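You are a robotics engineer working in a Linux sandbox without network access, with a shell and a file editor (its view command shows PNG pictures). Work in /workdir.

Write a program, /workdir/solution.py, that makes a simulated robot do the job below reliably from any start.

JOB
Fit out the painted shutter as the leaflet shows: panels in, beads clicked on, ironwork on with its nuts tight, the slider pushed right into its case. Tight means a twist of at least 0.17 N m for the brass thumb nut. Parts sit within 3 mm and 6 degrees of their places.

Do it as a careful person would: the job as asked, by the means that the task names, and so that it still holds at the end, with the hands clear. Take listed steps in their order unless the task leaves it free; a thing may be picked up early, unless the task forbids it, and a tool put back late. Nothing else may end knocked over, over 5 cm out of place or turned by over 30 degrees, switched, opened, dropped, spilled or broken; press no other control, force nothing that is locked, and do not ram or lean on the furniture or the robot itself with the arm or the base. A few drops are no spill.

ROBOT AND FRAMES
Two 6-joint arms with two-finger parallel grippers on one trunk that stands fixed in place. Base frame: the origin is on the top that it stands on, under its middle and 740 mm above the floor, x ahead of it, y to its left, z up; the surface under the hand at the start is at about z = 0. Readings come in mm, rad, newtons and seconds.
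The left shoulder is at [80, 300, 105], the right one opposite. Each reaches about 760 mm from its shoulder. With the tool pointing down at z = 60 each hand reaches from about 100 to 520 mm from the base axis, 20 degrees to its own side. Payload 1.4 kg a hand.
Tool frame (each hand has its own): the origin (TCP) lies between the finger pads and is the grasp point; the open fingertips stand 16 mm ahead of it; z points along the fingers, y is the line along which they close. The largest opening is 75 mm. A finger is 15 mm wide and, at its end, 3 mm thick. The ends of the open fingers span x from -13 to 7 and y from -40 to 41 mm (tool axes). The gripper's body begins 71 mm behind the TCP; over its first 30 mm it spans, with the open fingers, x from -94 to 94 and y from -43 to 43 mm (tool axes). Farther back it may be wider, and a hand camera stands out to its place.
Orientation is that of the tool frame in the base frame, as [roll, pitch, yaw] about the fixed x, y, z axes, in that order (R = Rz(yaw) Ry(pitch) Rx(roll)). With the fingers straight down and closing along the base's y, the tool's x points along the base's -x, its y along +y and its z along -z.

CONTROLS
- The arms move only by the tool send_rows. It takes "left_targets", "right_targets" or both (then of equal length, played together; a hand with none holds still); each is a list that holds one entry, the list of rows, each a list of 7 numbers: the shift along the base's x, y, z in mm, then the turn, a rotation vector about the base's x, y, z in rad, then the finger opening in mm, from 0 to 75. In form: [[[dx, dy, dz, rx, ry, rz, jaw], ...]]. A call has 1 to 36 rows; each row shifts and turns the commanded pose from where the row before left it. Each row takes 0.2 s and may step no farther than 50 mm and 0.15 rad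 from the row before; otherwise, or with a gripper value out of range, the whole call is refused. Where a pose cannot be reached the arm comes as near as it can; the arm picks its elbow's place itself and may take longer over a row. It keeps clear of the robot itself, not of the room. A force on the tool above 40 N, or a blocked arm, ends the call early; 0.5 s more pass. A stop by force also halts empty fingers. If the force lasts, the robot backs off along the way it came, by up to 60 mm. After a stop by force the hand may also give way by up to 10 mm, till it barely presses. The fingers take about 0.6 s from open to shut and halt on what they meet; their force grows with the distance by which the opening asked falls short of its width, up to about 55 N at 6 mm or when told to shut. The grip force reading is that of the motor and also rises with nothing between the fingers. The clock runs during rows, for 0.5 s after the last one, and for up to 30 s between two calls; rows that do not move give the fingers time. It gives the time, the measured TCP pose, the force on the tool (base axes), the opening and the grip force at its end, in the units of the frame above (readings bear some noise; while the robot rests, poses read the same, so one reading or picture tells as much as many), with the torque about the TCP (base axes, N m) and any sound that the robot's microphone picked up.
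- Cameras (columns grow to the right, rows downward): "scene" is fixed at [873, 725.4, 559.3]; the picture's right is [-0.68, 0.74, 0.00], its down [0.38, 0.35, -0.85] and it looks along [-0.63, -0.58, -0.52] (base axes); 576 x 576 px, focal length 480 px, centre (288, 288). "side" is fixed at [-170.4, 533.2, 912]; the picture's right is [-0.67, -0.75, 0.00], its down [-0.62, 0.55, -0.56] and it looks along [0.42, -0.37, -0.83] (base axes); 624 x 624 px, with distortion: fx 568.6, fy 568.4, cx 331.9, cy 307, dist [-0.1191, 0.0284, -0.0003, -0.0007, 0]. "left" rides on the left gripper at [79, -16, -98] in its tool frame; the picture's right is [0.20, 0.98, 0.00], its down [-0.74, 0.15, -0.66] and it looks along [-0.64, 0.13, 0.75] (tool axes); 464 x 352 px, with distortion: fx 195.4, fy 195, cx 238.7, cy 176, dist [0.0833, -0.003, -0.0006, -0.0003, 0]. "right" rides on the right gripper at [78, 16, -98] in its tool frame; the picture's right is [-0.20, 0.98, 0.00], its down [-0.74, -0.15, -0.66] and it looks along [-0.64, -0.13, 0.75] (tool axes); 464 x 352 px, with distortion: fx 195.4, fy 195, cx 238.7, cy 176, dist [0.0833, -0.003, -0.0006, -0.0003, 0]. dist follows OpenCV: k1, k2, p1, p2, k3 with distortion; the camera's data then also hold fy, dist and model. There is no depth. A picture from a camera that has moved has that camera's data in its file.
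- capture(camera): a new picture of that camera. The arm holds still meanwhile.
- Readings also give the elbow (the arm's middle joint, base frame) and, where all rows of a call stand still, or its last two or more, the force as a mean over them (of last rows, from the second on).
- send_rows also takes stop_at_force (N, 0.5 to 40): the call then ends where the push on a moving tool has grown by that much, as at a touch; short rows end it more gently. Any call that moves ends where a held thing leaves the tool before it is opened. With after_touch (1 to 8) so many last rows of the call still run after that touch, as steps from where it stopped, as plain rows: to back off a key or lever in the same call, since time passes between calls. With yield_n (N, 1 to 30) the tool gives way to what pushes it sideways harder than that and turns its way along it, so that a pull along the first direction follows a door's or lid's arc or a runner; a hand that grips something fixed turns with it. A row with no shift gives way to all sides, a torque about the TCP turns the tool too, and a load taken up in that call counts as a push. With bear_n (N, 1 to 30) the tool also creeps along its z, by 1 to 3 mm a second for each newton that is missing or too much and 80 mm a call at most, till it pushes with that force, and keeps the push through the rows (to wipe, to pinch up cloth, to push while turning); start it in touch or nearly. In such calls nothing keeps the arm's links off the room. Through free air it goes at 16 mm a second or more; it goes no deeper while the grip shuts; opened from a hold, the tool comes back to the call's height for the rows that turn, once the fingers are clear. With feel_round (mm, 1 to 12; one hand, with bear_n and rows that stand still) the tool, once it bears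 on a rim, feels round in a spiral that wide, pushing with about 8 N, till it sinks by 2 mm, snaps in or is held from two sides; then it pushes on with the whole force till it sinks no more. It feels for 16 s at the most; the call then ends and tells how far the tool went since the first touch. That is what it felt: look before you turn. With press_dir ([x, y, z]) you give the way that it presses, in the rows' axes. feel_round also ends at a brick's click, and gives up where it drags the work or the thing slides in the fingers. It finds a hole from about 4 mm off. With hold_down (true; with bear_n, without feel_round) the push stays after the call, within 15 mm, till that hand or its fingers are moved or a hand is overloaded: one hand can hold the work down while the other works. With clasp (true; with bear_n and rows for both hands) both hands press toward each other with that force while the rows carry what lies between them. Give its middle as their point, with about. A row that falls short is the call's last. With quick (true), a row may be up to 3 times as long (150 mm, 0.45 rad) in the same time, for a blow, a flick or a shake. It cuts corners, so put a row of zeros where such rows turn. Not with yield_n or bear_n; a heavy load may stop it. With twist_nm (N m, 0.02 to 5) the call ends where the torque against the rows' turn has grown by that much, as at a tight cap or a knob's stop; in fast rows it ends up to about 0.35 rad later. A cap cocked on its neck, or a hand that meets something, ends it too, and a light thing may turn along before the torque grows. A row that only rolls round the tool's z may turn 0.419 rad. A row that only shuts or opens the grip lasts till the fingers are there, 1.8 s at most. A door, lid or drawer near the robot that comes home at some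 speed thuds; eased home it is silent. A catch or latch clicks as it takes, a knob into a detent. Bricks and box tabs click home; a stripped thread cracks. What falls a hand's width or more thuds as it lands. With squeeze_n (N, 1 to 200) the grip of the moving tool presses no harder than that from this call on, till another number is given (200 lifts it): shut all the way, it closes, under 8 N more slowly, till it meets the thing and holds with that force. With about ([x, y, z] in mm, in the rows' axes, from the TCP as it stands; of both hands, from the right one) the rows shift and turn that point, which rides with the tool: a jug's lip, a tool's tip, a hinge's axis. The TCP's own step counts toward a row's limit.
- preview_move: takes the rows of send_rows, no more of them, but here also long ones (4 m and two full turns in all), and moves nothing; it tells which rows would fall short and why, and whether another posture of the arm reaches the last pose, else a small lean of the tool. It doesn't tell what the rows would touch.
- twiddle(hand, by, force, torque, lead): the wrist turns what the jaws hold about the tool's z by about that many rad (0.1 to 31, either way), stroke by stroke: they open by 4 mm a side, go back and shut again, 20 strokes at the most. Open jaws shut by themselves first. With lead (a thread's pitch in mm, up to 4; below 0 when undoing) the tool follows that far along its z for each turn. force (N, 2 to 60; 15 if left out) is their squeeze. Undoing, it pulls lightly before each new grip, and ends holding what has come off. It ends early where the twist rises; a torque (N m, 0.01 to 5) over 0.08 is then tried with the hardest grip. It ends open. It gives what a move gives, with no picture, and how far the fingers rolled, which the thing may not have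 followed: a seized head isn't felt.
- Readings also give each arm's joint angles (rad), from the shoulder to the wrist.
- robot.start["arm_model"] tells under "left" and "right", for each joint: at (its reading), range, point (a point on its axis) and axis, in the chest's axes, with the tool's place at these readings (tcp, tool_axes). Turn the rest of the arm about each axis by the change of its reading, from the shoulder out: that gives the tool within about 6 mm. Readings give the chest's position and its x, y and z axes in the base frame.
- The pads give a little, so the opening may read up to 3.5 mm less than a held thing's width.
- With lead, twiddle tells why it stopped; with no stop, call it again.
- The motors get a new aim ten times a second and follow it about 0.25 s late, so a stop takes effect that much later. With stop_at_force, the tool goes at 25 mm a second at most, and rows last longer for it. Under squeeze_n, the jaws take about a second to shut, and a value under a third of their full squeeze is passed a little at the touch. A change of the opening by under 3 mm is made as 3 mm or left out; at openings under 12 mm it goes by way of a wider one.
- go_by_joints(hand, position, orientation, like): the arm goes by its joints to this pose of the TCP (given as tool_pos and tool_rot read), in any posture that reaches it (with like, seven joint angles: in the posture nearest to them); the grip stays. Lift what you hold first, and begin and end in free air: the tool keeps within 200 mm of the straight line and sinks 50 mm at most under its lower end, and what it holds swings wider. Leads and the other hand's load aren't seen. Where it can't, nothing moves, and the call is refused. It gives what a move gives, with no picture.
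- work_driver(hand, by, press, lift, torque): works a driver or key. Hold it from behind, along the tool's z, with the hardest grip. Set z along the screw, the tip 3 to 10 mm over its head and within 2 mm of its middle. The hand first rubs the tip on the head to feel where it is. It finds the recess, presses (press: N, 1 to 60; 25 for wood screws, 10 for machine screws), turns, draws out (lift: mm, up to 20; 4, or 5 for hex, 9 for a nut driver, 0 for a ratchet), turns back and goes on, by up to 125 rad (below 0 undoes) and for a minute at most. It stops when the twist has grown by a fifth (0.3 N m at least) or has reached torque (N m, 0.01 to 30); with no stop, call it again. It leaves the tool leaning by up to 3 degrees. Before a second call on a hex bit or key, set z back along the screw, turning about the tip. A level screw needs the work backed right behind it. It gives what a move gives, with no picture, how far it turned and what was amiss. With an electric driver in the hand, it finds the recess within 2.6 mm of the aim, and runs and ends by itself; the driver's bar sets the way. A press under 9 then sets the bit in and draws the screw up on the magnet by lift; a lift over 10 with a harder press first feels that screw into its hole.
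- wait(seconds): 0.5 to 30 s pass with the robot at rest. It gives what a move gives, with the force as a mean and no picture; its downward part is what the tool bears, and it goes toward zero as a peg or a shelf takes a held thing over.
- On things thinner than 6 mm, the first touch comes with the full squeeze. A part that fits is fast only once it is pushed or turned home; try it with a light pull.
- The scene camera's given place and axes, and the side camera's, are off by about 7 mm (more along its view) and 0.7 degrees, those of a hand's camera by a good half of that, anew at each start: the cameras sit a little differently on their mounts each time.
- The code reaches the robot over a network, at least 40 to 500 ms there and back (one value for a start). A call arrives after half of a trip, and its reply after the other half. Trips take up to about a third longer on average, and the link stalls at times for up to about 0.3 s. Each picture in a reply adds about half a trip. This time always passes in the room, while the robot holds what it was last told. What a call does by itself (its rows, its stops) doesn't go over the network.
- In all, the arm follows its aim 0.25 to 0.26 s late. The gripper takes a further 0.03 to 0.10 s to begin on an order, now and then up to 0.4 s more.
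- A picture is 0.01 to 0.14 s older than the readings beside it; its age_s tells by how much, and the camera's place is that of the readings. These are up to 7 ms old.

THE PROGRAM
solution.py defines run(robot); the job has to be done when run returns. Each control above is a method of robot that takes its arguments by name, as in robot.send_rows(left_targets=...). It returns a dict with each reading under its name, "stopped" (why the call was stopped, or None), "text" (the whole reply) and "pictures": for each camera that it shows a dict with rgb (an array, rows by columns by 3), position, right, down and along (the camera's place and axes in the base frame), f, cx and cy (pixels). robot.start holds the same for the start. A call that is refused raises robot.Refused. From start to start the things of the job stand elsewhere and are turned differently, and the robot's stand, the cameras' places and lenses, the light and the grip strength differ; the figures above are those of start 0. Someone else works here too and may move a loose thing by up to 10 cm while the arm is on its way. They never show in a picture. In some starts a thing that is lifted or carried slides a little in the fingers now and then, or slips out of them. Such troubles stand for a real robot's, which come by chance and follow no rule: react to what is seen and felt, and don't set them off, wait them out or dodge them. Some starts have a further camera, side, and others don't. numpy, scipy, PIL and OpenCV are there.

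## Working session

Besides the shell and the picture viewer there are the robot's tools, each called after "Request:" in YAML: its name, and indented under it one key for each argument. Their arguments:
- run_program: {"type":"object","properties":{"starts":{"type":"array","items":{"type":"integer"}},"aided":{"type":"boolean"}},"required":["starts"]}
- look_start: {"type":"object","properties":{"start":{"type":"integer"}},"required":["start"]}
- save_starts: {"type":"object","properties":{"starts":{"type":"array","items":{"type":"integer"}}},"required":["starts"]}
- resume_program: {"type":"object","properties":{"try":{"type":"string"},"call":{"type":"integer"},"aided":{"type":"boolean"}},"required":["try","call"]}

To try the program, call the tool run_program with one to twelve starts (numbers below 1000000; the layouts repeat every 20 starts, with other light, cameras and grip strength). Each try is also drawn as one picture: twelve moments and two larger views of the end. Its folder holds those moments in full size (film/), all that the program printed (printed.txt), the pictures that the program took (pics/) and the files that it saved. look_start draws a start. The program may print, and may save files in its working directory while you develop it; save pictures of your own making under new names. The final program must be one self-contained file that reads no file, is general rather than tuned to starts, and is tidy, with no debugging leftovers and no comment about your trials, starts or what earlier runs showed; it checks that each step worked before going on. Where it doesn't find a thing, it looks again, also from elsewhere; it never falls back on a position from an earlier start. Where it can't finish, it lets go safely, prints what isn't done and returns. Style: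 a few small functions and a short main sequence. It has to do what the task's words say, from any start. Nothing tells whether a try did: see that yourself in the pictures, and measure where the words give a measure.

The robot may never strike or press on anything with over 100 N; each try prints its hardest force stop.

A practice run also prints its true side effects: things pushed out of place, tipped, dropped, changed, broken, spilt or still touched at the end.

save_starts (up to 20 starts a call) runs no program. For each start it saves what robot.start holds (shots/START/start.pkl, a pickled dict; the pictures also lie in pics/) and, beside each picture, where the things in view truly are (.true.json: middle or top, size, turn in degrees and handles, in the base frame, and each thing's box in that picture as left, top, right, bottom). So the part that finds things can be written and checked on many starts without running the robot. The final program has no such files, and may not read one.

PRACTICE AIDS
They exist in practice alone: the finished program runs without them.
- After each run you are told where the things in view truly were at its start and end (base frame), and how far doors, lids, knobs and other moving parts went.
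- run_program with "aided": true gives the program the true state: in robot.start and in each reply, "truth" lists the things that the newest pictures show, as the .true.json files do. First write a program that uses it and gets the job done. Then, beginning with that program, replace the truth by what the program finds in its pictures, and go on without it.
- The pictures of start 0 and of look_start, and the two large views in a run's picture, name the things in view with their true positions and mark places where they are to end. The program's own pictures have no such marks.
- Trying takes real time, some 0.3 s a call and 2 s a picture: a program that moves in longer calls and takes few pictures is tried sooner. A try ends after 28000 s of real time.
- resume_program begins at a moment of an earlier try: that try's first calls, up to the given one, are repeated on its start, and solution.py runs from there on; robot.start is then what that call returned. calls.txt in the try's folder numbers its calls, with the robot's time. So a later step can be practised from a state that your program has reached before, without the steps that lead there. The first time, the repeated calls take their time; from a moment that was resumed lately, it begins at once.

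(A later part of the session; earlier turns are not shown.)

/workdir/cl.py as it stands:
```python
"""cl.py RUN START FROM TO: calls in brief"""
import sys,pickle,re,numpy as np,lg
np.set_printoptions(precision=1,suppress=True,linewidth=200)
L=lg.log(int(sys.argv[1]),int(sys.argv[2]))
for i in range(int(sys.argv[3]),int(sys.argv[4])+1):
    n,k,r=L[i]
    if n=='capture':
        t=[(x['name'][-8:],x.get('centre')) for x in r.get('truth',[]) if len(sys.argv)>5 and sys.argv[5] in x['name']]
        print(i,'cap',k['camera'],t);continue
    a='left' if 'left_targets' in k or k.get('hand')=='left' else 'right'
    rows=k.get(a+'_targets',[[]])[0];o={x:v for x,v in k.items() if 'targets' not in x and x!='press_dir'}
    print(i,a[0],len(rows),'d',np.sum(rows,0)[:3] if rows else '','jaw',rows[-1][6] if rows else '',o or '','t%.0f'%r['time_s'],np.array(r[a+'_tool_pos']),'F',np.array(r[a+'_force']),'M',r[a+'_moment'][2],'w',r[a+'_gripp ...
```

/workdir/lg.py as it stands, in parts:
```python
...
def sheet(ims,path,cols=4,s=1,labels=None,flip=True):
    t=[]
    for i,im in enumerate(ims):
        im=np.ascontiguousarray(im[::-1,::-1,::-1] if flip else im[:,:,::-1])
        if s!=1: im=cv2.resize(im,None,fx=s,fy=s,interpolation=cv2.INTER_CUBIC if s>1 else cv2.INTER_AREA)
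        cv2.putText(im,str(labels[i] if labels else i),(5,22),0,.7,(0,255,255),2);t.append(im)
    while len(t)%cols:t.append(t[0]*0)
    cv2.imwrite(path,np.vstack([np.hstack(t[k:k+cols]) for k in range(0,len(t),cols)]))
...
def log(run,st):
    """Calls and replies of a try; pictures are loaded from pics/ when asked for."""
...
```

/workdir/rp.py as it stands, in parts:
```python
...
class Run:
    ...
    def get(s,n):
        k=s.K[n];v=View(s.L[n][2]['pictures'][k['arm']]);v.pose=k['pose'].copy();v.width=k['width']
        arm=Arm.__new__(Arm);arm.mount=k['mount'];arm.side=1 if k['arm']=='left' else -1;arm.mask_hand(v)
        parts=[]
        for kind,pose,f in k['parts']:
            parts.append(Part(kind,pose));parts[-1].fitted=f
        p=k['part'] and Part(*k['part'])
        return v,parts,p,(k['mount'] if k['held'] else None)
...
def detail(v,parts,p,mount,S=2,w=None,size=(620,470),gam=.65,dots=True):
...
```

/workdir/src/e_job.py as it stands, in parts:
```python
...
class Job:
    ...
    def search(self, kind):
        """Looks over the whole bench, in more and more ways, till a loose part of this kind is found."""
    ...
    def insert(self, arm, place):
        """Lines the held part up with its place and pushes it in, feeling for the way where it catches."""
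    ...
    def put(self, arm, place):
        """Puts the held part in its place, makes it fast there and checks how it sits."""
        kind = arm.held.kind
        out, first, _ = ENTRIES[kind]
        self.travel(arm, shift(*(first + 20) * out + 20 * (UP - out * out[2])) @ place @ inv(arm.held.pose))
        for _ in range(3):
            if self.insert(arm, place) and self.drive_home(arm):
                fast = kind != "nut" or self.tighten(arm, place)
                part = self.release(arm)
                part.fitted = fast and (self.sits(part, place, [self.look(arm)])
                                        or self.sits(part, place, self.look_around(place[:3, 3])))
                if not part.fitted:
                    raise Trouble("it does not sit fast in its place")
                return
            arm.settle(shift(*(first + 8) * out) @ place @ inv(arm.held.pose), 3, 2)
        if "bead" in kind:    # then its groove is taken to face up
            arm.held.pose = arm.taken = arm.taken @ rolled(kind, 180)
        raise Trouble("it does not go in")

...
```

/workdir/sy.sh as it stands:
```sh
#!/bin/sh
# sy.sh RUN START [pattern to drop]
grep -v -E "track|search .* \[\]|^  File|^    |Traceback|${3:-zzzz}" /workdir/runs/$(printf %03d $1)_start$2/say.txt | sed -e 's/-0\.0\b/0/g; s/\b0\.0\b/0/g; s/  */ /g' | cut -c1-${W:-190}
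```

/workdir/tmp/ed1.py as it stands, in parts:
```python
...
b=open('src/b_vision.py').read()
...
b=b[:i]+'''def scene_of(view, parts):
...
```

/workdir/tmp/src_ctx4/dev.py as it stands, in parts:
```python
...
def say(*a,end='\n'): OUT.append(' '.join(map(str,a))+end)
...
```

```bash
cd /workdir && cat > tmp/two.py <<'E'
import sys;sys.path.insert(0,'/workdir')
from rp import *
ims=[];labels=[]
for a in sys.argv[1:]:
    run,st,n,*w=map(int,a.split(':'));r=Run(run,st)
    ims.append(detail(*r.get(n),w=w[0] if w else None));labels.append(a)
lg.sheet(ims,'v/a.png',cols=3,labels=labels)
E
cp tmp/two.py vw.py; python rp.py 8 2 | tr ' ' '\n' | tail -12 | tr '\n' ' '; python vw.py 8:17:375:250 8:17:377:250 8:17:372:200 8:2:944:300 8:2:957:300 8:2:960:300; python cl.py 8 2 942 966 handle | grep cap
```

```text
940:ha0.76 942:ha0.60 944:ha0.66 954:haH0.46 956:haH0.61 958:haH0.63 971:haH0.54 974:haH0.57 979:haH0.55 992:haH0.43 994:haH0.50 999:haH0.53 942 cap left [('w handle', [501.0, 170.0, 31.0])]
944 cap left [('w handle', [501.0, 170.0, 31.0])]
954 cap left [('w handle', [232.0, 160.0, 93.0])]
956 cap left [('w handle', [233.0, 159.0, 84.0])]
958 cap left [('w handle', [233.0, 159.0, 79.0])]Traceback (most recent call last):
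  File "/workdir/vw.py", line 6, in <module>
    ims.append(detail(*r.get(n),w=w[0] if w else None));labels.append(a)
                       ~~~~~^^^
  File "/workdir/rp.py", line 6, in get
    k=s.K[n];v=View(s.L[n][2]['pictures'][k['arm']]);v.pose=k['pose'].copy();v.width=k['width']
      ~~~^^^
KeyError: 957
```

View /workdir/v/a.png

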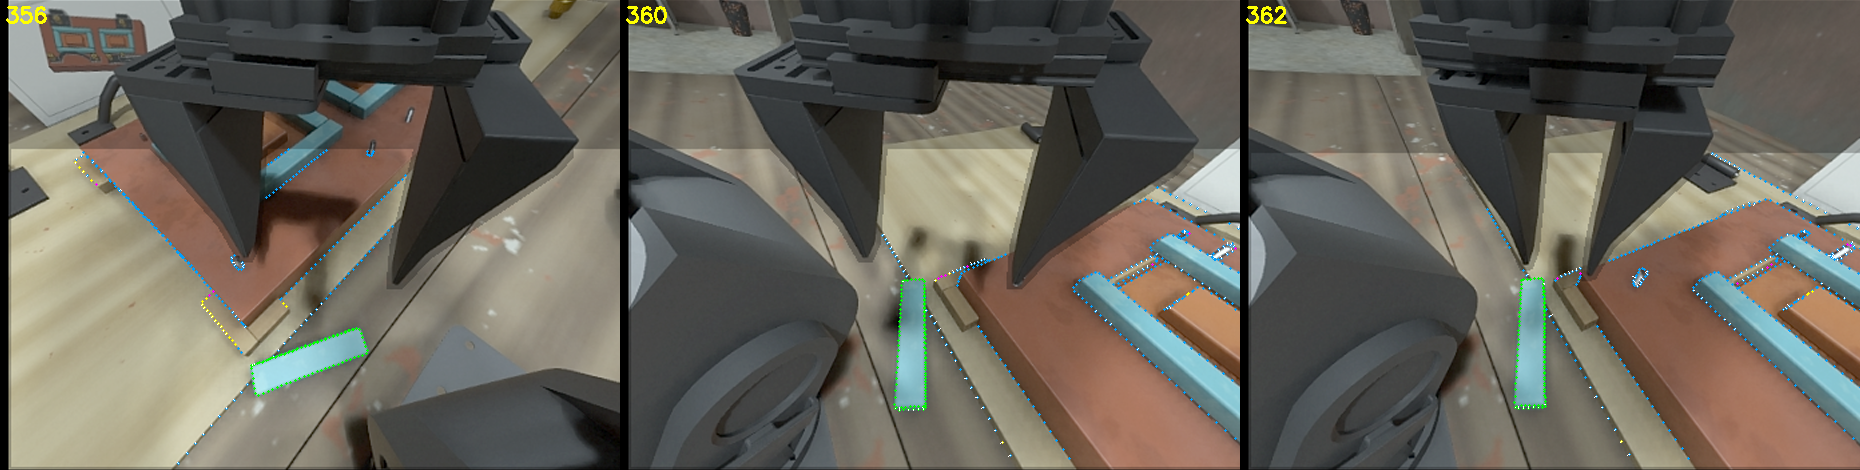

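```bash
cd /workdir && python vw.py 8:17:375:250 8:17:377:250 8:17:372:200 8:2:954:300 8:2:956:300 8:2:958:300; W=170 ./sy.sh 8 2 "hover|confirm" | awk '/^(hinge|case)/{f=1} f' | head -14; grep -A40 "^handle 940" runs/008_start2/say.txt | grep -E "track|hover|grip" | cut -c1-150
```

```text
hinge 811 left tilt 0 cost 3.4 (150.0 304.8 8.8 0.1 0.1 117.8) -> (-215.0 80.0 0 0 0 180.0)
 at grip (-0.6 0.1 0.7 -0.1 0 0) width 15.1 (0 0.5 0.5 -0.1 0 0.2)
 set down 827 (0.3 0.2 -1.4 0.1 0.1 -0.1) F[-1.5 1. 5.5] w15.1 
hinge 831 right tilt 10 cost 0.1 (-215.4 79.8 0 0 0 179.9) -> (103.1 -125.0 36.7 0 0 -90.0)
 at grip (0 -0.4 0.7 0.2 0 -0.1) width 15.1 (0.3 -0.2 0.6 0.1 -0.1 -0.1)
 in? 860 (0 0.1 -1.8 0.4 0 -0.2) F[1.6 1.2 9.4] w15.1 
 result 866 0.71 1.00 (-0.3 0.3 -0.3 0.1 0.1 -0.2)
hinge 866 left tilt 10 cost 0.2 (162.9 428.1 8.9 0 0 -96.2) -> (103.1 125.0 36.7 0 0 -90.0)
 at grip (0.5 0.3 -0.4 -0.1 -0.1 -0.1) width 15.1 (0.9 -0.7 -0.3 0 -0.2 -0.1)
 in? 895 (-1.1 0.2 -1.9 -0.1 0.3 0.1) F[-2.2 0.7 3.3] w15.1 
 result 901 0.60 1.00 (-0.6 -0.9 0.1 0 -0.2 -0.2)
case 901 right tilt 25 cost 0.7 (185.4 -103.7 8.9 0 0 -90.1) -> (-93.0 -114.0 36.7 0 0 -90.0)
 at grip (0.1 -0.5 2.0 0.1 -0.2 0.1) width 17.3 (-0.1 0 0.8 -0.3 0.1 0.1)
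 in? 927 (0.6 -0.8 0.1 -0.1 0.1 -0.1) F[-0.4 -0.3 6.3] w17.3 
  at grip (-2.1 1.6 -2.6 -0.5 -0.3 0.4) width 10.0 (-2.0 0.6 -2.5 -0.3 -0.2 0.4)
    track 0.46 (-0.5 -0.3 0.1 0.9 0.6 -1.3) 0.60 (-1.8 -0.2 2.0 1.0 1.5 -1.3)
    track 0.46 (-0.5 -0.2 0.1 1.0 0.5 -1.3) 0.61 (-1.8 -0.2 1.7 1.0 1.6 -1.3)
    track 0.63 (0.1 0.1 0.0 0.3 -0.0 0.1) 0.63 (0.1 0.1 -0.1 0.3 -0.1 0.1)
  hover 962 (-0.7 -0.0 15.3 -0.0 0.0 -0.0)
    track 0.54 (-0.4 0.0 0.1 -0.1 -2.0 0.4) 0.56 (0.0 0.1 0.1 0.0 -3.1 0.5)
    track 0.57 (-0.2 0.0 0.2 -0.1 -1.8 0.4) 0.57 (1.3 -0.0 -0.6 -0.0 -5.5 0.6)
    track 0.55 (-0.6 0.1 0.0 0.1 -1.1 0.4) 0.54 (0.0 0.2 0.3 0.2 -2.9 0.5)
  hover 983 (1.5 0.3 15.2 0.2 -0.0 0.0)
    track 0.43 (-0.3 0.1 0.0 0.1 -1.5 0.2) 0.55 (-0.3 0.0 -0.1 0.2 -2.6 0.3)
    track 0.50 (-0.3 0.0 0.1 0.0 -1.7 0.3) 0.60 (0.1 0.1 0.4 0.3 -3.7 0.4)
    track 0.53 (-0.4 0.1 0.1 0.2 -0.8 0.2) 0.61 (1.5 0.2 -1.7 -0.0 -5.1 0.2)
```

View /workdir/v/a.png

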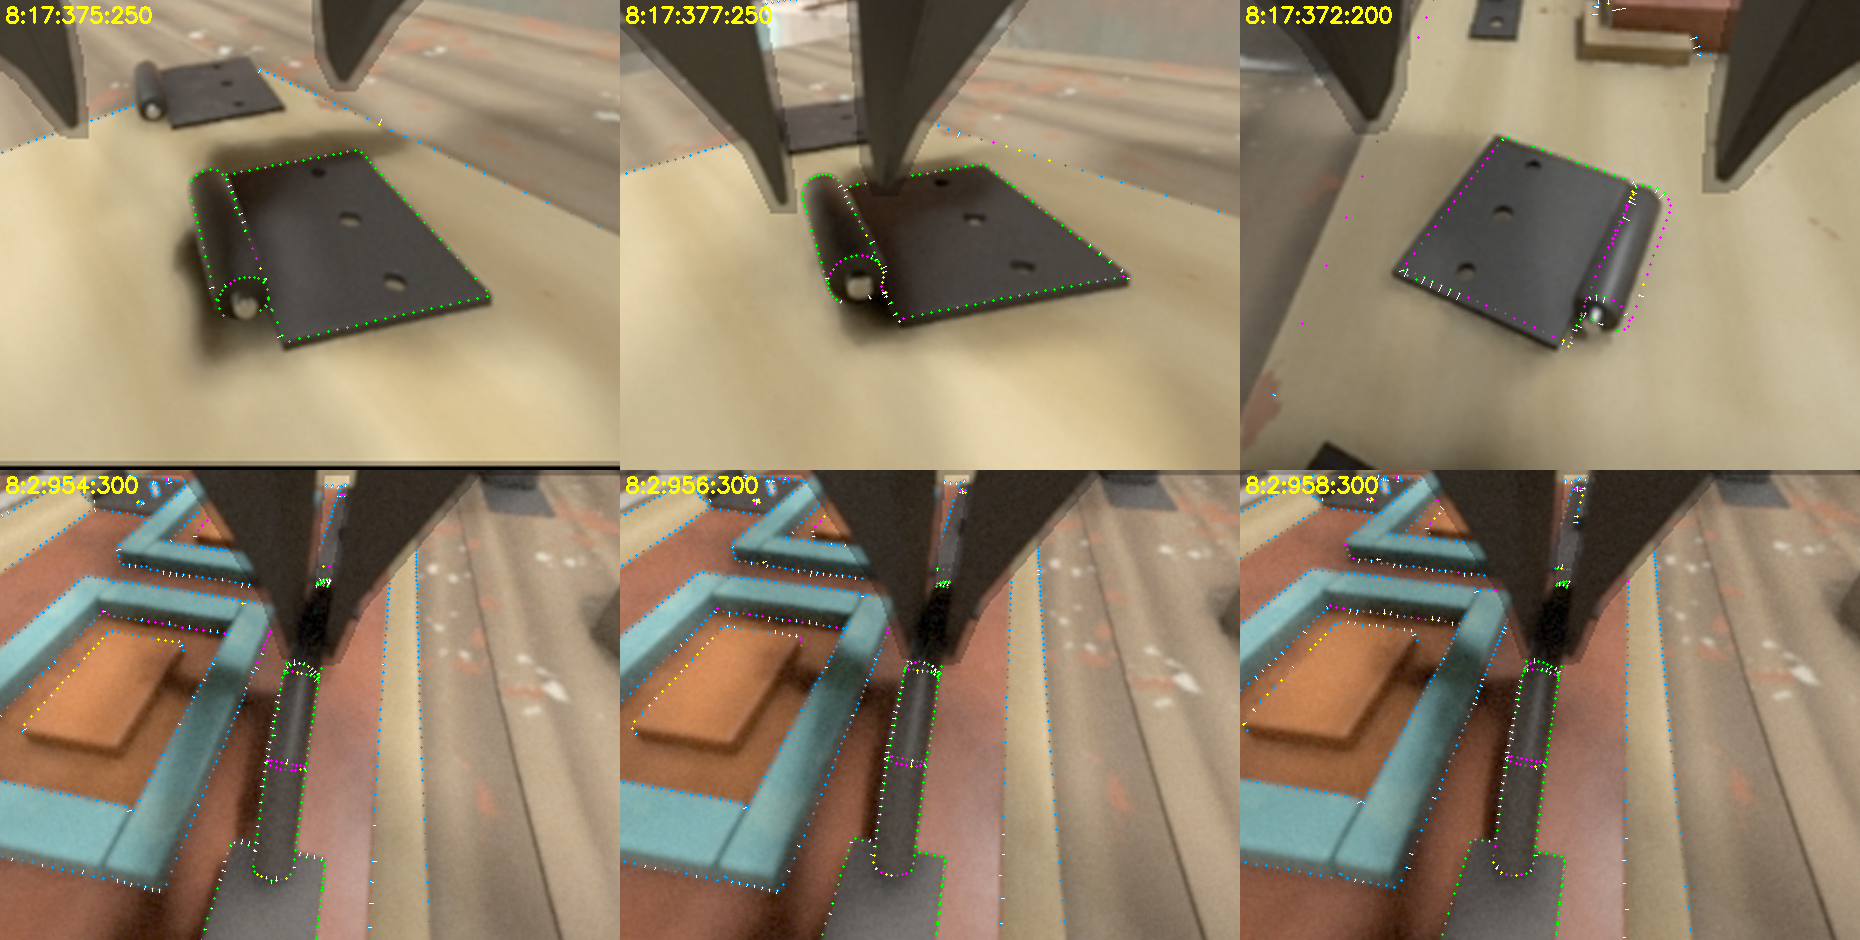

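```bash
cd /workdir && sleep 200; first(){ W=170 ./sy.sh 8 $1 "hover|result|pressed|at grip|confirm" | awk -v k="^$2" '$0~k{f=1} f' | awk '/search/{n++;next} {if(n)print " search x" n;n=0;print}' | sed -n 1,$3p; }; echo == 16; first 16 short 16; first 16 nut 22; echo == 10;  first 10 nut 26; ls -la runs/008_*/say.txt | awk '{print $5,$9}' | tr '\n' ' '
```

```text
== 16
short bead 217 left tilt 26 cost 0.6 (-173.0 203.5 4.7 -4.4 -8.2 54.5) -> (0 -145.0 36.7 0 0 0)
 TROUBLE 231 the grip failed F[ 0.5 0.8 -0.1] w30.1 
short bead 232 left tilt 20 cost 0.7 (34.5 242.9 9.0 0 0 0.2) -> (0 -145.0 36.7 0 0 180.0)
 in? 258 (-0.8 -0.3 -0.7 -0.1 0.7 0.2) F[-4.4 1. 9.6] w17.1 
 locate 275 short bead 3 0.72 (-173.1 203.3 4.6 -5.2 -7.2 54.6)
short bead 275 left tilt 12 cost 0.9 (-173.1 203.3 4.6 -5.2 -7.2 54.6) -> (0 -25.0 36.7 0 0 180.0)
 TROUBLE 288 the grip failed F[ 0. -0.5 0.4] w30.1 
 locate 295 short bead 3 0.70 (-172.9 203.6 4.4 -5.8 -6.1 54.7)
short bead 295 left tilt 15 cost 1.3 (-172.9 203.6 4.4 -5.8 -6.1 54.7) -> (0 -25.0 36.7 0 0 180.0)
 TROUBLE 309 the grip failed F[ 0.1 1.1 -1.4] w30.1 
 locate 316 short bead 3 0.70 (-173.0 203.3 4.7 -4.5 -8.8 54.5)
short bead 316 left tilt 13 cost 0.4 (-173.0 203.3 4.7 -4.5 -8.8 54.5) -> (0 -25.0 36.7 0 0 180.0)
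 TROUBLE 329 the grip failed F[-0.5 0.3 -0.1] w30.1 
 locate 336 short bead 3 0.69 (-173.0 203.4 4.5 -5.1 -7.4 54.6)
short bead 336 left tilt 12 cost 0.9 (-173.0 203.4 4.5 -5.1 -7.4 54.6) -> (0 -25.0 36.7 0 0 180.0)
 TROUBLE 349 the grip failed F[ 0.1 0. -0.2] w30.1 
nut 799 right tilt 0 cost 3.6 (43.5 -404.7 9.0 0 0 0.4) -> (90.0 -40.0 36.7 0 0 -90.0)
 set down 812 (-0.7 -1.6 -0.2 -0.2 0.1 0) F[ 0.7 -0.9 9.1] w22.7 
nut 816 left tilt 0 cost 0.5 (88.4 -39.3 36.7 0 0 -90.0) -> (88.3 125.0 39.7 0 0 -80.0)
 in? 836 (1.5 -0.5 7.8 -0.1 -1.0 0.2) F[ 0.5 1.9 11.2] w22.7 
 in? 837 (1.6 -0.7 8.6 0.2 -1.2 -0.7) F[-1. -0.4 6. ] w22.7 went since the first touch: [-0.2, -0.4, 0]
 in? 839 (1.4 -1.1 7.8 0.2 -0.9 0.4) F[0.4 1.3 9.7] w22.7 
 in? 852 (1.1 -1.3 7.6 0.1 -0.8 -0.1) F[-0.5 1. 6.6] w22.7 
 in? 853 (1.2 -1.4 8.0 0.6 -1.3 -0.4) F[0.9 0.9 9.5] w22.7 went since the first touch: [-0.1, -0.3, 0]
 in? 855 (1.0 -1.0 7.0 0 -0.6 0.3) F[-2. 1.1 10.5] w22.7 
 stroke 35 2 
 stop 1 [0, 0.02, 0] F[-0.1 -0.4 -0.2] w0.0 row 10: the held thing left the tool 
 stop 2 [0, -0.04, 0.04] F[ 0.9 -2. 0.7] w0.0 
 stop 3 [0.02, -0.01, 0.04] F[ 0.6 -1.2 4.4] w0.0 strokes 3 False 
 TROUBLE 868 it does not sit fast in its place F[-0.7 0.5 0.1] w75.1 
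 locate 875 nut 3 0.68 0.49 0.68 0.00 (38.8 162.4 43.7 30.7 -69.0 -109.0)
 TROUBLE 875 it is out of reach F[-0.4 0.7 0.2] w75.1 
 locate 882 nut 3 0.76 0.74 0.48 (38.4 161.5 43.1 31.2 -73.0 -114.9)
 TROUBLE 882 it is out of reach F[-1.3 -0.6 -0.5] w75.1 
 locate 889 nut 3 0.76 0.76 (37.8 160.8 43.2 31.0 -75.1 -119.1)
 TROUBLE 889 it is out of reach F[-1.1 -0.3 -0.2] w75.1 
 locate 896 nut 3 0.77 0.77 0.63 (38.4 161.7 43.1 31.2 -71.2 -114.8)
 TROUBLE 896 it is out of reach F[-1.1 -0.9 -0.8] w75.1 
== 10
25271 runs/008_start0/say.txt 24297 runs/008_start1/say.txt 22186 runs/008_start16/say.txt 28159 runs/008_start17/say.txt 22604 runs/008_start18/say.txt 22267 runs/008_start19/say.txt 24416 runs/008_start2/say.txt 21483 runs/008_start3/say.txt 23478 runs/008_start5/say.txt grep: /workdir/runs/008_start10/say.txt: No such file or directory
```

```bash
cd /workdir && python rp.py 8 16 | tr ' ' '\n' | grep -E "^8[1-7]" | tr '\n' ' '; grep -A30 "^nut 816" runs/008_start16/say.txt | grep -E "track|hover|grip|in\?" | cut -c1-150;  python cl.py 8 16 826 858 nut | cut -c1-170
```

```text
810:nuH0.76 819:nu0.83 821:nu0.83 828:nuH0.75 830:nuH0.71 832:nuH0.73 842:nuH0.70 844:nuH0.70 847:nuH0.73 871:nu0.68 873:nu0.68 875:nu0.68 878:nu0.76   at grip (0.1 0.7 -0.1 0.2 -0.0 0.0) width 22.7 (-0.2 -0.2 -2.1 0.2 0.1 -0.2)
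    track 0.75 (-1.3 -0.2 -0.2 0.2 -0.8 -0.0) 0.78 (-0.6 -0.2 -0.8 0.2 -2.2 -0.0)
    track 0.71 (-1.2 -0.1 -0.2 0.1 -0.7 -0.0) 0.73 (-0.3 -0.2 -1.2 0.2 -2.1 -0.0)
    track 0.73 (-1.2 -0.2 -0.1 0.2 -0.9 -0.0) 0.78 (-0.6 -0.2 -0.8 0.2 -2.3 -0.0)
  hover 833 (0.4 -0.1 12.4 0.2 0.0 -0.1)
  in? 836 (1.5 -0.5 7.8 -0.1 -1.0 0.2) F[ 0.5  1.9 11.2] w22.7 
  in? 837 (1.6 -0.7 8.6 0.2 -1.2 -0.7) F[-1.  -0.4  6. ] w22.7 went since the first touch: [-0.2, -0.4, 0.0]
  in? 839 (1.4 -1.1 7.8 0.2 -0.9 0.4) F[0.4 1.3 9.7] w22.7 
    track 0.70 (-1.2 -0.2 -0.1 0.2 -0.9 -0.0) 0.75 (-0.7 -0.2 -0.5 0.2 -2.3 -0.0)
    track 0.70 (-1.2 -0.2 -0.2 0.2 -0.7 -0.0) 0.77 (-0.3 -0.2 -1.3 0.2 -1.7 -0.0)
    track 0.73 (-1.2 -0.2 -0.1 0.1 -0.8 0.0) 0.77 (-0.8 -0.2 0.0 0.2 -3.8 0.0)
  hover 849 (0.2 -0.0 12.8 0.0 -0.0 -0.1)
  in? 852 (1.1 -1.3 7.6 0.1 -0.8 -0.1) F[-0.5  1.   6.6] w22.7 
  in? 853 (1.2 -1.4 8.0 0.6 -1.3 -0.4) F[0.9 0.9 9.5] w22.7 went since the first touch: [-0.1, -0.3, 0.0]
  in? 855 (1.0 -1.0 7.0 -0.0 -0.6 0.3) F[-2.   1.1 10.5] w22.7 
826 l 2 d [ 0.1  0.5 30.1] jaw 0.0  t1268 [414.  -35.7 100. ] F [-2.8  1.8 -1.7] M 0.03 w 22.7 g 58.7  
827 l 8 d [  2.  170.5   1.4] jaw 0.0  t1270 [415.6 136.3  99.8] F [ 2.3 -0.6  0.1] M -0.02 w 22.7 g 58.5  
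828 cap left [('humb nut', [245.0, -421.0, 19.0])]
829 l 2 d [-0.  -1.6 -6.4] jaw 0.0  t1272 [415.3 134.3  94. ] F [ 0.5  0.5 -1.1] M 0.01 w 22.7 g 59.1  
830 cap left [('humb nut', [245.0, -421.0, 19.0])]
831 l 2 d [ 0.7  1.1 -7.7] jaw 0.0  t1274 [415.7 135.6  86.9] F [ 0.2 -0.3 -0.5] M 0.02 w 22.7 g 59.0  
832 cap left [('humb nut', [245.0, -421.0, 19.0])]
833 l 2 d [ 0.3  0.4 -3.7] jaw 0.0  t1276 [415.9 135.5  83.2] F [-0.7 -0.8 -0.4] M -0.05 w 22.7 g 59.0  
834 l 1 d [ 0.1  0.4 -4. ] jaw 0.0 {'stop_at_force': 12} t1277 [416.5 135.8  79.9] F [1.6 0.8 4.2] M -0.02 w 22.7 g 59.0  
835 l 1 d [-0.5  0.1 -7.7] jaw 0.0 {'stop_at_force': 14} t1278 [415.6 135.1  78.2] F [ 0.4  2.9 15.2] M 0.01 w 22.7 g 58.7  
836 l 6 d [0. 0. 0.] jaw 0.0 {'bear_n': 10} t1280 [415.7 134.9  78.6] F [ 0.5  1.9 11.2] M -0.01 w 22.7 g 59.6  
837 l 6 d [0. 0. 0.] jaw 0.0 {'bear_n': 12, 'feel_round': 3} t1297 [415.4 134.8  79.4] F [-1.  -0.4  6. ] M 0.0 w 22.7 g 59.0  
838 l 1 d [ 0.6  1.1 -7.2] jaw 0.0 {'stop_at_force': 14} t1298 [415.  134.6  77.7] F [ 1.5  3.1 17.7] M 0.01 w 22.7 g 58.6  
839 l 6 d [0. 0. 0.] jaw 0.0 {'bear_n': 10} t1300 [415.  134.8  78.6] F [0.4 1.3 9.7] M -0.03 w 22.7 g 58.9  
840 l 2 d [ 1.   1.2 10.7] jaw 0.0  t1301 [412.9 139.   83.4] F [-1.5  1.2 -1.1] M 0.0 w 22.7 g 58.4  
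841 l 2 d [ 3.1 -3.   5.9] jaw 0.0  t1302 [416.7 136.9  87.2] F [ 0.9 -0.5 -0.3] M 0.01 w 22.7 g 59.0  
842 cap left [('humb nut', [245.0, -421.0, 19.0])]
843 l 2 d [-0.8 -1.8  6.3] jaw 0.0  t1304 [415.9 135.5  92.1] F [ 1.2 -0.2 -0.7] M 0.0 w 22.7 g 59.0  
844 cap left [('humb nut', [245.0, -421.0, 19.0])]
845 l 2 d [-0.4 -1.  -5.6] jaw 0.0  t1306 [415.2 134.4  88.1] F [0.3 0.3 0. ] M 0.0 w 22.7 g 58.9  
846 l 2 d [ 0.3  0.1 -1.6] jaw 0.0  t1307 [415.  134.1  86.6] F [ 1.1 -0.5 -1.1] M -0.03 w 22.7 g 59.1  
847 cap left [('humb nut', [245.0, -421.0, 19.0])]
848 l 2 d [ 0.3 -0.1 -3. ] jaw 0.0  t1309 [415.  133.5  84.3] F [ 2.1 -0.2  0.4] M 0.01 w 22.7 g 58.9  
849 l 2 d [ 0.3  0.5 -0.7] jaw 0.0  t1310 [415.3 133.8  83.9] F [ 1.1  0.5 -1. ] M 0.0 w 22.7 g 59.5  
850 l 1 d [-0.   0.2 -4.4] jaw 0.0 {'stop_at_force': 12} t1311 [415.5 134.   80.9] F [ 0.1  0.  -0.4] M 0.0 w 22.7 g 59.4  
851 l 1 d [-0.2 -0.  -8.4] jaw 0.0 {'stop_at_force': 14} t1312 [414.4 133.   79.7] F [-0.9  0.1  0. ] M 0.0 w 22.7 g 58.8 stopped in row 1 (left hand): the force on the t
852 l 6 d [0. 0. 0.] jaw 0.0 {'bear_n': 10} t1314 [414.1 133.1  78.8] F [-0.5  1.   6.6] M 0.02 w 22.7 g 58.8  
853 l 6 d [0. 0. 0.] jaw 0.0 {'bear_n': 12, 'feel_round': 3} t1331 [413.8 133.1  79.3] F [0.9 0.9 9.5] M 0.07 w 22.7 g 58.6  
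854 l 1 d [ 1.5  0.9 -6.8] jaw 0.0 {'stop_at_force': 14} t1332 [414.2 132.9  77.6] F [-0.8  2.5 14.1] M -0.03 w 22.7 g 58.8  
855 l 6 d [0. 0. 0.] jaw 0.0 {'bear_n': 10} t1334 [414.4 133.1  78.1] F [-2.   1.1 10.5] M -0.05 w 22.7 g 59.3  
856 l 6 d [0. 0. 0.] jaw 0.0 {'bear_n': 1} t1335 [414.5 133.3  79.6] F [-0.1  0.5  1.1] M 0.01 w 22.7 g 58.8  
857 l 12 d [-1.9 -0.7 -9.1] jaw 0.0 {'squeeze_n': 22, 'twist_nm': 0.1, 'quick': True} t1338 [411.1 142.   73.8] F [0.5 0.4 8.7] M 0.02 w 22.7 g 24.0  
858 l 13 d [ 4.5 -7.1 -1.3] jaw 36.0 {'quick': True} t1342 [415.5 128.7  66.3] F [-0.7 -0.2  0.2] M 0.0 w 35.6 g 0.0  
```

```bash
cd /workdir && python rp.py 8 0 | tr ' ' '\n' | grep -E "^5[0-2]" | tr '\n' ' '; python vw.py 8:16:828:110 8:16:832:110 8:16:847:110 8:16:832 8:16:821:110 8:16:875
```

```text
50:paH0.71 503:nu0.77 505:nu0.82 513:nuH0.57 515:nuH0.50 517:nuH0.58 
```

View /workdir/v/a.png

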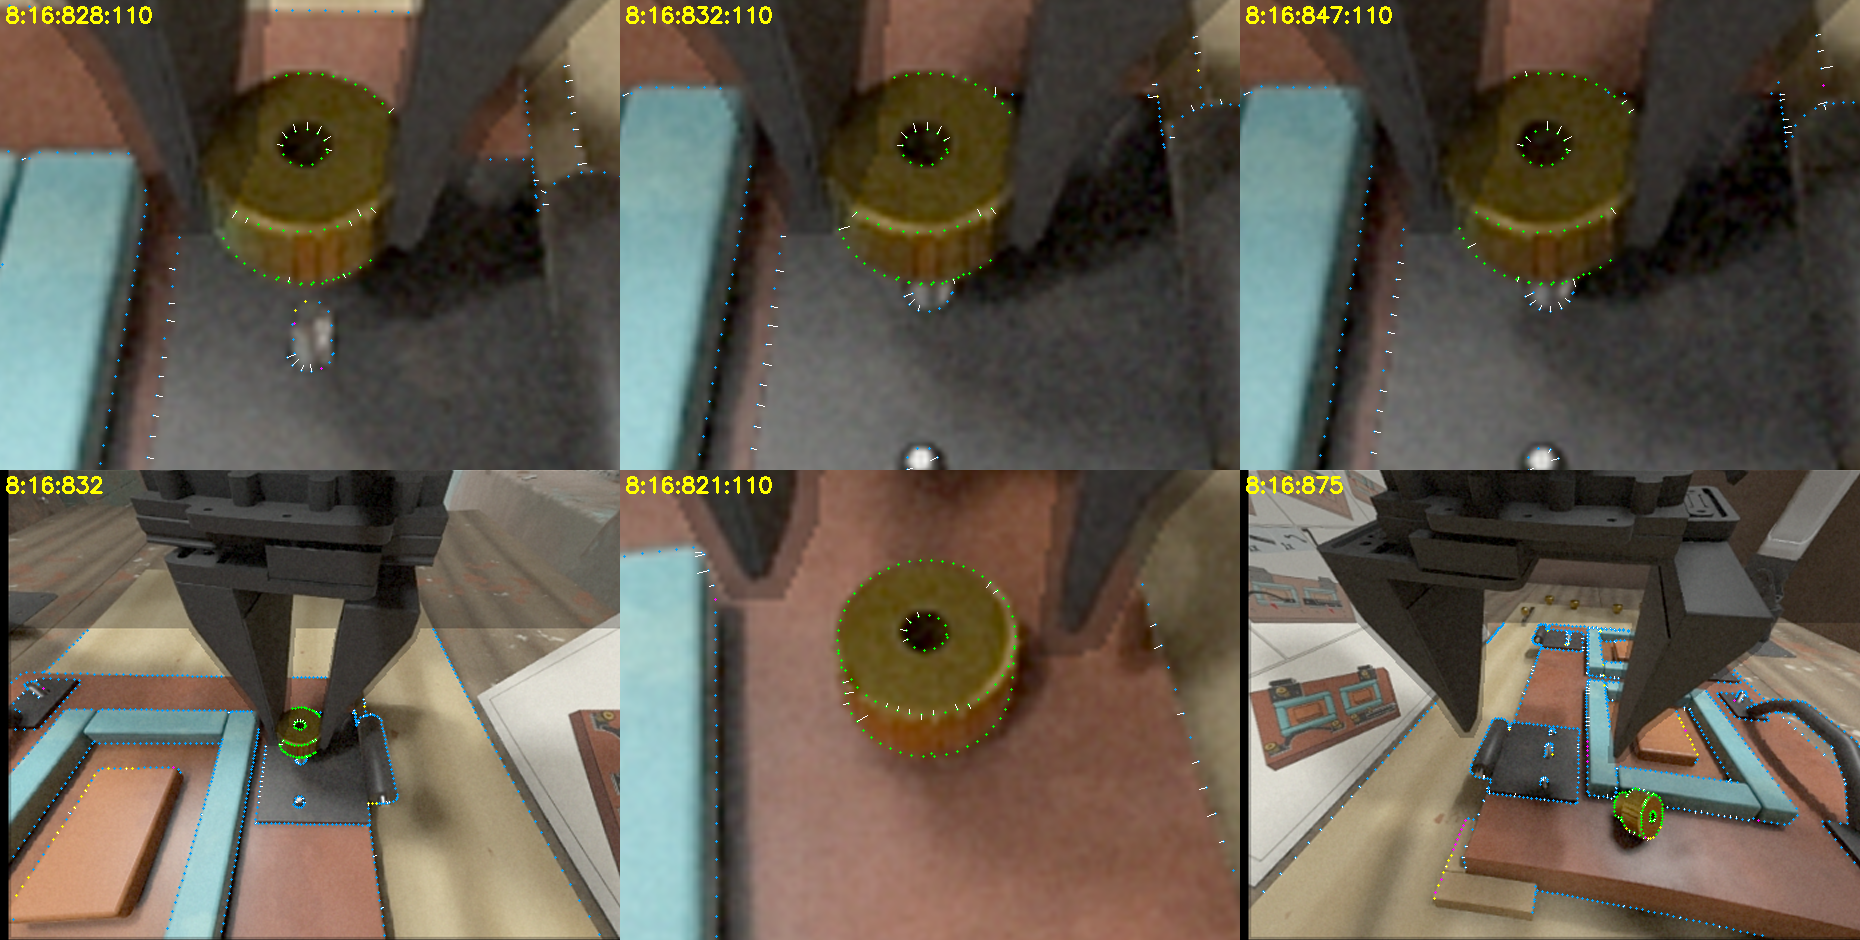

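```bash
cd /workdir && export OMP_NUM_THREADS=1; pkill -f replay.py; sleep 1; pkill -f replay.py; ps aux | grep -E "replay|for s" | grep -v grep | awk '{print $2}' | xargs -r kill; sleep 1;  ps aux | grep -E "replay" | grep -v grep | awk '{print $2}' | xargs -r kill; (timeout 500 python replay.py 8 10 800 > tmp/r1 2>&1 &) ; timeout 500 python replay.py 8 15 600 > tmp/r2 2>&1; sleep 60; first(){ W=170 ./sy.sh 8 $1 "hover|result|pressed|confirm" | awk -v k="^$2" '$0~k{f=1} f' | awk '/search/{n++;next} {if(n)print " search x" n;n=0;print}' | sed -n 1,$3p; }; echo == 10;  first 10 nut 30; echo == 15; W=170 ./sy.sh 8 15 | grep -A7 slipped | grep -v -E "confirm|hover" | head -30
```

```text
== 10
nut 537 right tilt 0 cost 3.6 (88.0 -418.2 9.0 0 0 -0.2) -> (-90.0 80.0 36.7 0 0 45.0)
 at grip (0.4 -0.5 0.1 0.3 -0.1 0) width 22.3 (0.7 -0.3 0.7 0.2 0 0)
 TROUBLE 547 it slipped out of the fingers F[-2. 0. -0.3] w0.0 row 6: the held thing left the tool
 locate 554 nut 3 0.84 0.36 0.30 0.01 (116.9 -323.4 8.5 1.6 -0.6 1.6)
nut 554 right tilt 2 cost 3.6 (116.9 -323.4 8.5 1.5 -0.9 21.6) -> (-90.0 80.0 36.7 0 0 45.0)
 at grip (-0.2 0.2 0.7 0 0.1 0.2) width 22.9 (-0.2 0.1 0.8 0.1 0.1 0.2)
 set down 572 (15.4 -6.2 7.9 -1.5 -4.0 1.2) F[ 0.6 -1.6 0.7] w22.9 row 1: FORCE
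nut 577 left tilt 0 cost 0.9 (-75.4 86.2 36.7 0 0 46.3) -> (88.3 125.0 39.7 0 0 120.0)
 TROUBLE 580 it lies otherwise than it seemed F[-0.1 1.3 0.3] w75.1 
 locate 587 nut 3 0.20 (-74.1 84.2 36.1 0.3 -2.2 0.2)
nut 587 right tilt 0 cost 3.6 (31.5 -419.2 9.0 0 0 0.7) -> (-90.0 80.0 36.7 0 0 45.0)
 at grip (0.1 -0.6 0.5 0 0.1 0.1) width 22.5 (0.1 -0.7 0.5 0 0.1 0.1)
 set down 605 (11.0 -6.3 17.5 -1.8 -3.8 1.4) F[ 0.1 1.1 11.8] w22.3 stops so far: 1, the hardest at 45 N / row 1: the force on the tool passed its limit at 45 N (the read
nut 610 left tilt 0 cost 2.3 (-78.4 83.0 36.7 0 0 46.4) -> (88.3 125.0 39.7 0 0 120.0)
 TROUBLE 613 it lies otherwise than it seemed F[-0.1 0.3 -0.3] w75.1 stops so far: 1, the hardest at 45 N
 locate 620 nut 3 0.12 0.13 0.23 0.12 (-66.8 75.5 67.0 4.5 -103.9 -72.5)
nut 620 right tilt 0 cost 3.6 (-25.1 -418.2 9.0 0 0 -0.2) -> (-90.0 80.0 36.7 0 0 45.0)
 at grip (0.8 -0.5 0.2 0 0.2 0.1) width 22.5 (0.6 -0.5 0 0 0.2 0)
 set down 637 (5.4 -6.1 -0.8 -1.2 -1.4 1.1) F[14. 1.1 18.7] w22.1 stops so far: 1, the hardest at 45 N
nut 644 left tilt 0 cost 2.2 (-82.2 79.5 36.7 0 0 46.1) -> (88.3 125.0 39.7 0 0 -140.0)
 TROUBLE 647 it lies otherwise than it seemed F[-0.7 1.4 -0.8] w75.1 stops so far: 1, the hardest at 45 N
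 locate 654 nut 3 0.27 0.37 0.29 0.19 (-69.1 104.8 48.7 21.4 -114.7 -116.3)
 TROUBLE 654 it is out of reach F[-1. 0.6 0. ] w75.1 stops so far: 1, the hardest at 45 N
 locate 662 nut 3 0.36 0.27 0.43 0.30 (-68.1 104.6 48.5 27.1 -110.7 -112.7)
 TROUBLE 662 it is out of reach F[-0.2 -0.4 -0.6] w75.1 stops so far: 1, the hardest at 45 N
== 15
 TROUBLE 311 it slipped out of the fingers F[ 1.6 1.4 -0.3] w0.0 row 13: the held thing left the tool
 locate 318 short bead 3 0.87 0.02 (45.8 366.4 8.8 -0.8 -0.9 83.8)
short bead 318 left tilt 1 cost 0 (45.8 366.4 8.8 -0.8 -0.9 83.8) -> (0 145.0 36.7 0 0 0)
 at grip (-0.5 -0.1 -0.1 0.1 0 -0.1) width 17.1 (-0.5 -0.1 0.4 -0.3 0.1 0.1)
 in? 336 (-1.1 0.4 0.1 0.2 0.3 -0.2) F[ 1.8 0.2 11. ] w17.1 
--
 TROUBLE 385 it slipped out of the fingers F[-0.7 0.4 1. ] w0.0 row 6: the held thing left the tool
 locate 392 hinge 3 0.87 0.39 (175.4 312.6 9.5 0 0 -93.3)
hinge 392 left tilt 0 cost 0 (175.4 312.6 9.5 0 0 -93.3) -> (103.1 125.0 36.7 0 0 -90.0)
 at grip (-0.8 -0.3 0.5 0 -0.2 0) width 15.1 (-0.3 0 1.3 0 -0.3 0)
 in? 415 (-1.0 -0.1 -0.9 0.3 0.1 0.1) F[-1.9 2.3 6.7] w15.1 
--
 TROUBLE 507 it slipped out of the fingers F[0.9 0.1 1.2] w0.0 row 7: the held thing left the tool
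 locate 514 handle 3 0.11 0.19 0.48 0.00 (107.6 82.2 39.9 1.4 -1.6 92.7)
handle 514 left tilt 2 cost 0 (107.6 82.2 39.9 1.4 -1.6 92.7) -> (-93.0 95.0 36.7 0 0 -90.0)
 at grip (-0.1 0.1 0.1 0.2 -0.1 0) width 10.4 (0 0.3 0.3 0.1 -0.1 0.2)
 in? 538 (-0.8 0.3 0.5 0.2 -0.3 0.3) F[-0.6 -1.9 7.6] w10.4 
--
 TROUBLE 572 it slipped out of the fingers F[ 0.2 -0.7 -0.1] w0.0 row 10: the held thing left the tool
 locate 579 nut 3 0.63 0.50 0.42 0.00 (16.4 -47.0 47.8 70.3 68.5 68.0)
 TROUBLE 579 it is out of reach F[-0.4 0.3 0.1] w74.8 
 locate 586 nut 3 0.43 0.44 0.02 0.45 (16.1 -46.8 47.9 70.9 65.9 66.0)
 TROUBLE 586 it is out of reach F[-1. 0.1 -0.5] w74.8 
 locate 593 nut 3 0.44 0.47 0.43 0.47 (16.1 -46.8 47.9 70.8 66.6 66.3)
 TROUBLE 593 it is out of reach F[ 0.1 0.7 -0.8] w74.8 
 locate 600 nut 3 0.54 0.46 0.46 (16.1 -46.5 47.9 71.6 65.2 65.3)
```

```bash
cd /workdir && cat > st.py <<'E'
"""st.py RUN: insertions per kind (number of in? checks till done), troubles"""
import sys,glob,re,collections
run=int(sys.argv[1]);S=collections.defaultdict(list);T=collections.Counter()
for f in sorted(glob.glob(f'runs/{run:03d}_start*/say.txt')):
    st=f.split('start')[1].split('/')[0];kind=None;n=0;z=None
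    for l in open(f):
        m=re.match(r'(panel|long bead|short bead|hinge|case|handle|nut|slider) \d',l)
        if m:kind=m.group(1);n=0
        if 'in?' in l:n+=1;z=float(re.search(r'\((.*?)\)',l).group(1).split()[2])
        if ('result' in l or 'stroke ' in l or 'does not go in' in l) and n:
            S[kind].append('%s%s'%('x' if 'go in' in l else n if n>1 else '.','' if n==1 else '@'+st)+('(%.1f)'%z if kind=='nut' else ''));n=0
            if kind=='nut' and run==8:break
for k,v in S.items():print(k,len(v),' '.join(v).replace('. ','.'))
E
python st.py 8; python - <<'E'
import lg
print([(st,max(r.get('left_grip_force',0) for _,_,r in lg.log(8,st)),max(r.get('right_grip_force',0) for _,_,r in lg.log(8,st))) for st in (0,1,2,3,5,10,11,15,16,17,18,19)])
E
for s in 0 1 5 10 15 17 18; do grep -h "at grip" runs/008_start$s/say.txt | head -22 | python -c "
import sys,re
print(' '.join('%.1f'%(float(b.split()[2])-float(a.split()[2])) for a,b in (re.findall(r'\((.*?)\)',l) for l in sys.stdin)))"; done
```

```text
panel 22 ......................
long bead 43 ...........................................
short bead 39 ...........2@10 ......2@16 ...........2@2 ....2@5 .2@5 .
hinge 20 ...........3@17 3@18 .......
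case 10 ..........
handle 8 .......5@5
nut 6 .(6.5) .(5.5) 6@16(7.0) .(5.9) .(4.8) .(5.8)
[(0, 55.9, 55.8), (1, 56.7, 56.9), (2, 59.9, 59.6), (3, 57.9, 57.7), (5, 52.5, 52.9), (10, 52.8, 52.8), (11, 61.1, 61.1), (15, 53.8, 53.7), (16, 59.9, 59.9), (17, 58.6, 59.0), (18, 56.7, 57.0), (19, 54.6, 54.7)]
0.5 0.4 0.5 0.5 -0.4 0.3 0.6 -0.1 0.0 1.1 0.2 -0.1 0.0 0.3 -0.2 0.1 -0.2 0.4 0.1 0.6 0.0 0.9
0.4 0.1 0.4 0.1 0.1 0.0 -0.1 -0.2 -0.3 0.8 -1.5 0.3 -0.1 -0.1 0.9 -0.6 0.0 0.2 0.2 0.4 -0.1 0.3
0.2 -0.1 0.6 0.5 0.1 -1.9 -0.4 -0.1 0.3 0.1 -0.5 0.3 -0.2 0.1 -0.1 -0.2 -0.1 -0.3 0.5 0.2 0.8 0.7
0.2 0.0 1.0 0.3 -0.1 0.0 2.3 0.0 0.3 0.0 0.3 0.0 0.0 -0.1 0.1 1.0 -0.4 0.6 0.1 0.0 -0.2
0.4 0.6 0.2 0.0 -0.6 -0.4 0.5 -0.1 0.0 0.4 0.5 0.2 0.0 0.8 -1.1 -0.2 0.4 0.2 -0.1 0.0
0.0 0.4 1.0 1.2 0.0 -0.5 0.1 0.2 -1.0 -0.1 0.4 0.3 1.1 -0.3 0.1 0.2 0.2 -0.7
0.0 0.0 0.1 -0.1 0.0 0.1 0.0 -0.1 0.4 0.3 -0.2 -1.0 -0.6 0.3 0.9 -0.9 -0.1
```

```bash
cd /workdir && python - <<'E'
import lg,glob,re,numpy as np
np.set_printoptions(precision=1,suppress=True)
for run in (6,7,8):
  for d in sorted(glob.glob(f'runs/{run:03d}_*')):
    st=int(d.split('start')[1]);L=lg.log(run,st);t=0;c=0
    for i,(n,k,r) in enumerate(L):
        if k.get('squeeze_n')==22 and run==8:break
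        if 'feel_round' in k:
            c+=1
            a='left' if 'left_targets' in k else 'right'
            if c<5 and (run<8 or st in(5,17,18,10)):print(run,st,i,k['feel_round'],'w%.0f'%r[a+'_gripper_width'],'%.0fs'%(r['time_s']-t),np.subtract(r[a+'_tool_pos'],p[a+'_tool_pos']),re.sub(r'.*hand\): |;.*','',r['stopped'] or ''),r.get('heard',''))
        t=r.get('time_s',t)
        if 'left_tool_pos' in r:p=r
E
W=150 ./sy.sh 8 5 "confirm" | awk '/^handle/{f=1} f' | head -12; grep -A40 "^handle" runs/008_start5/say.txt | grep track | head -6
```

```text
6 4 48 3 w41 17s [-0.6 -0.6 -2.1]  
6 4 77 3 w17 4s [-1.3  1.7 -1.8] it sank and bears again, or is held from two sides snap
6 4 109 3 w17 17s [-1.7 -2.4 -0.1]  
6 4 140 3 w15 17s [ 0.6  1.1 -2.6]  
7 1 128 3 w22 17s [-2.9  1.5  0. ]  
7 1 131 5 w22 17s [ 4.1 -0.9  0.6]  
7 11 54 3 w10 17s [-1.6 -1.8 -0.8]  
7 11 57 5 w10 17s [ 0.2  5.1 -1.3]  
7 11 72 3 w10 17s [ 0.5  0.  -0.3]  
7 11 75 5 w10 17s [ 0.6  1.8 -0.4]  
7 7 135 3 w15 8s [ 3.4 85.   1.1]  
8 10 343 3 w17 7s [ 0.5  2.  -5.9] it sank and bears again, or is held from two sides snap
8 17 698 3 w15 17s [-8.  -1.6  0.8]  
8 18 631 3 w15 17s [-1.8 -0.3  0.5]  
8 5 255 3 w17 2s [ 0.5 -0.1 -2.6] it sank and bears again, or is held from two sides snap
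8 5 312 3 w17 4s [-0.5  0.8 -8.9] it sank and bears again, or is held from two sides snap
8 5 485 3 w10 8s [ 1.2 -1.5 -5.2] it sank and bears again, or is held from two sides 
8 5 501 3 w10 17s [-0.5  0.2 -0.2]  
handle 462 right tilt 10 cost 0.1 (186.5 104.8 9.0 0 0 89.9) -> (-93.0 95.0 36.7 0 0 -90.0)
 at grip (0 -0.7 0.8 -0.1 0 -0.1) width 10.1 (0 -0.6 0.7 -0.1 0 0)
 hover 481 (0.6 0.1 15.5 0.2 0 0)
 in? 484 (1.9 -0.5 13.2 0.4 -0.3 0) F[0.2 1.4 7.8] w10.1 
 in? 485 (3.9 0.1 8.0 -0.5 -0.9 0.4) F[0.6 1.9 2.7] w10.1 went since the first touch: [1.4, -1.8, -5.8] / row 6: it sank and bears again, or is held f
 in? 487 (3.9 0.3 7.3 -0.1 -0.9 0.3) F[-0.3 0.5 7.1] w10.1 
 SLID (2.7 0.6 -2.5 -0.8 -8.7 0.2) 0.25 0.57
 hover 497 (0.1 -0.2 15.7 0 0 -0.1)
 in? 500 (2.0 0.1 3.2 0 -0.3 0) F[-1.6 1. 7.3] w10.1 
 in? 501 (2.3 -0.6 2.9 -0.2 -1.1 0.2) F[0.6 4.6 8.8] w10.5 went since the first touch: [-0.3, -0.3, -0.5]
 result 507 0.74 1.00 (-0.6 0.2 0.2 0 0 0.2)
nut 507 right tilt 0 cost 0.4 (-78.8 -377.1 9.0 0 0 0.1) -> (88.3 125.0 39.7 0 0 100.0)
    track 0.58 (-0.4 0.3 -0.0 -0.5 -0.3 0.5) 0.59 (-0.3 0.3 0.4 -0.5 -0.5 0.6)
    track 0.59 (-0.4 0.3 -0.1 -0.7 -0.2 0.5) 0.61 (-0.3 0.3 0.4 -0.6 -0.5 0.5)
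    track 0.57 (-0.4 0.2 -0.1 -0.6 -0.3 0.6) 0.58 (-0.5 0.3 -0.9 -0.7 0.2 0.5)
    track 0.25 (0.3 0.5 0.0 -0.0 0.5 0.9) 0.57 (2.7 0.6 -2.5 -0.8 -8.7 0.2)
    track 0.59 (-0.3 0.2 0.0 0.0 0.4 -0.2) 0.62 (-0.7 0.2 0.4 -0.1 0.8 -0.3)
    track 0.52 (-0.1 0.2 -0.0 -0.1 0.2 -0.3) 0.56 (0.7 0.1 2.0 -0.1 -1.0 -0.3)
```

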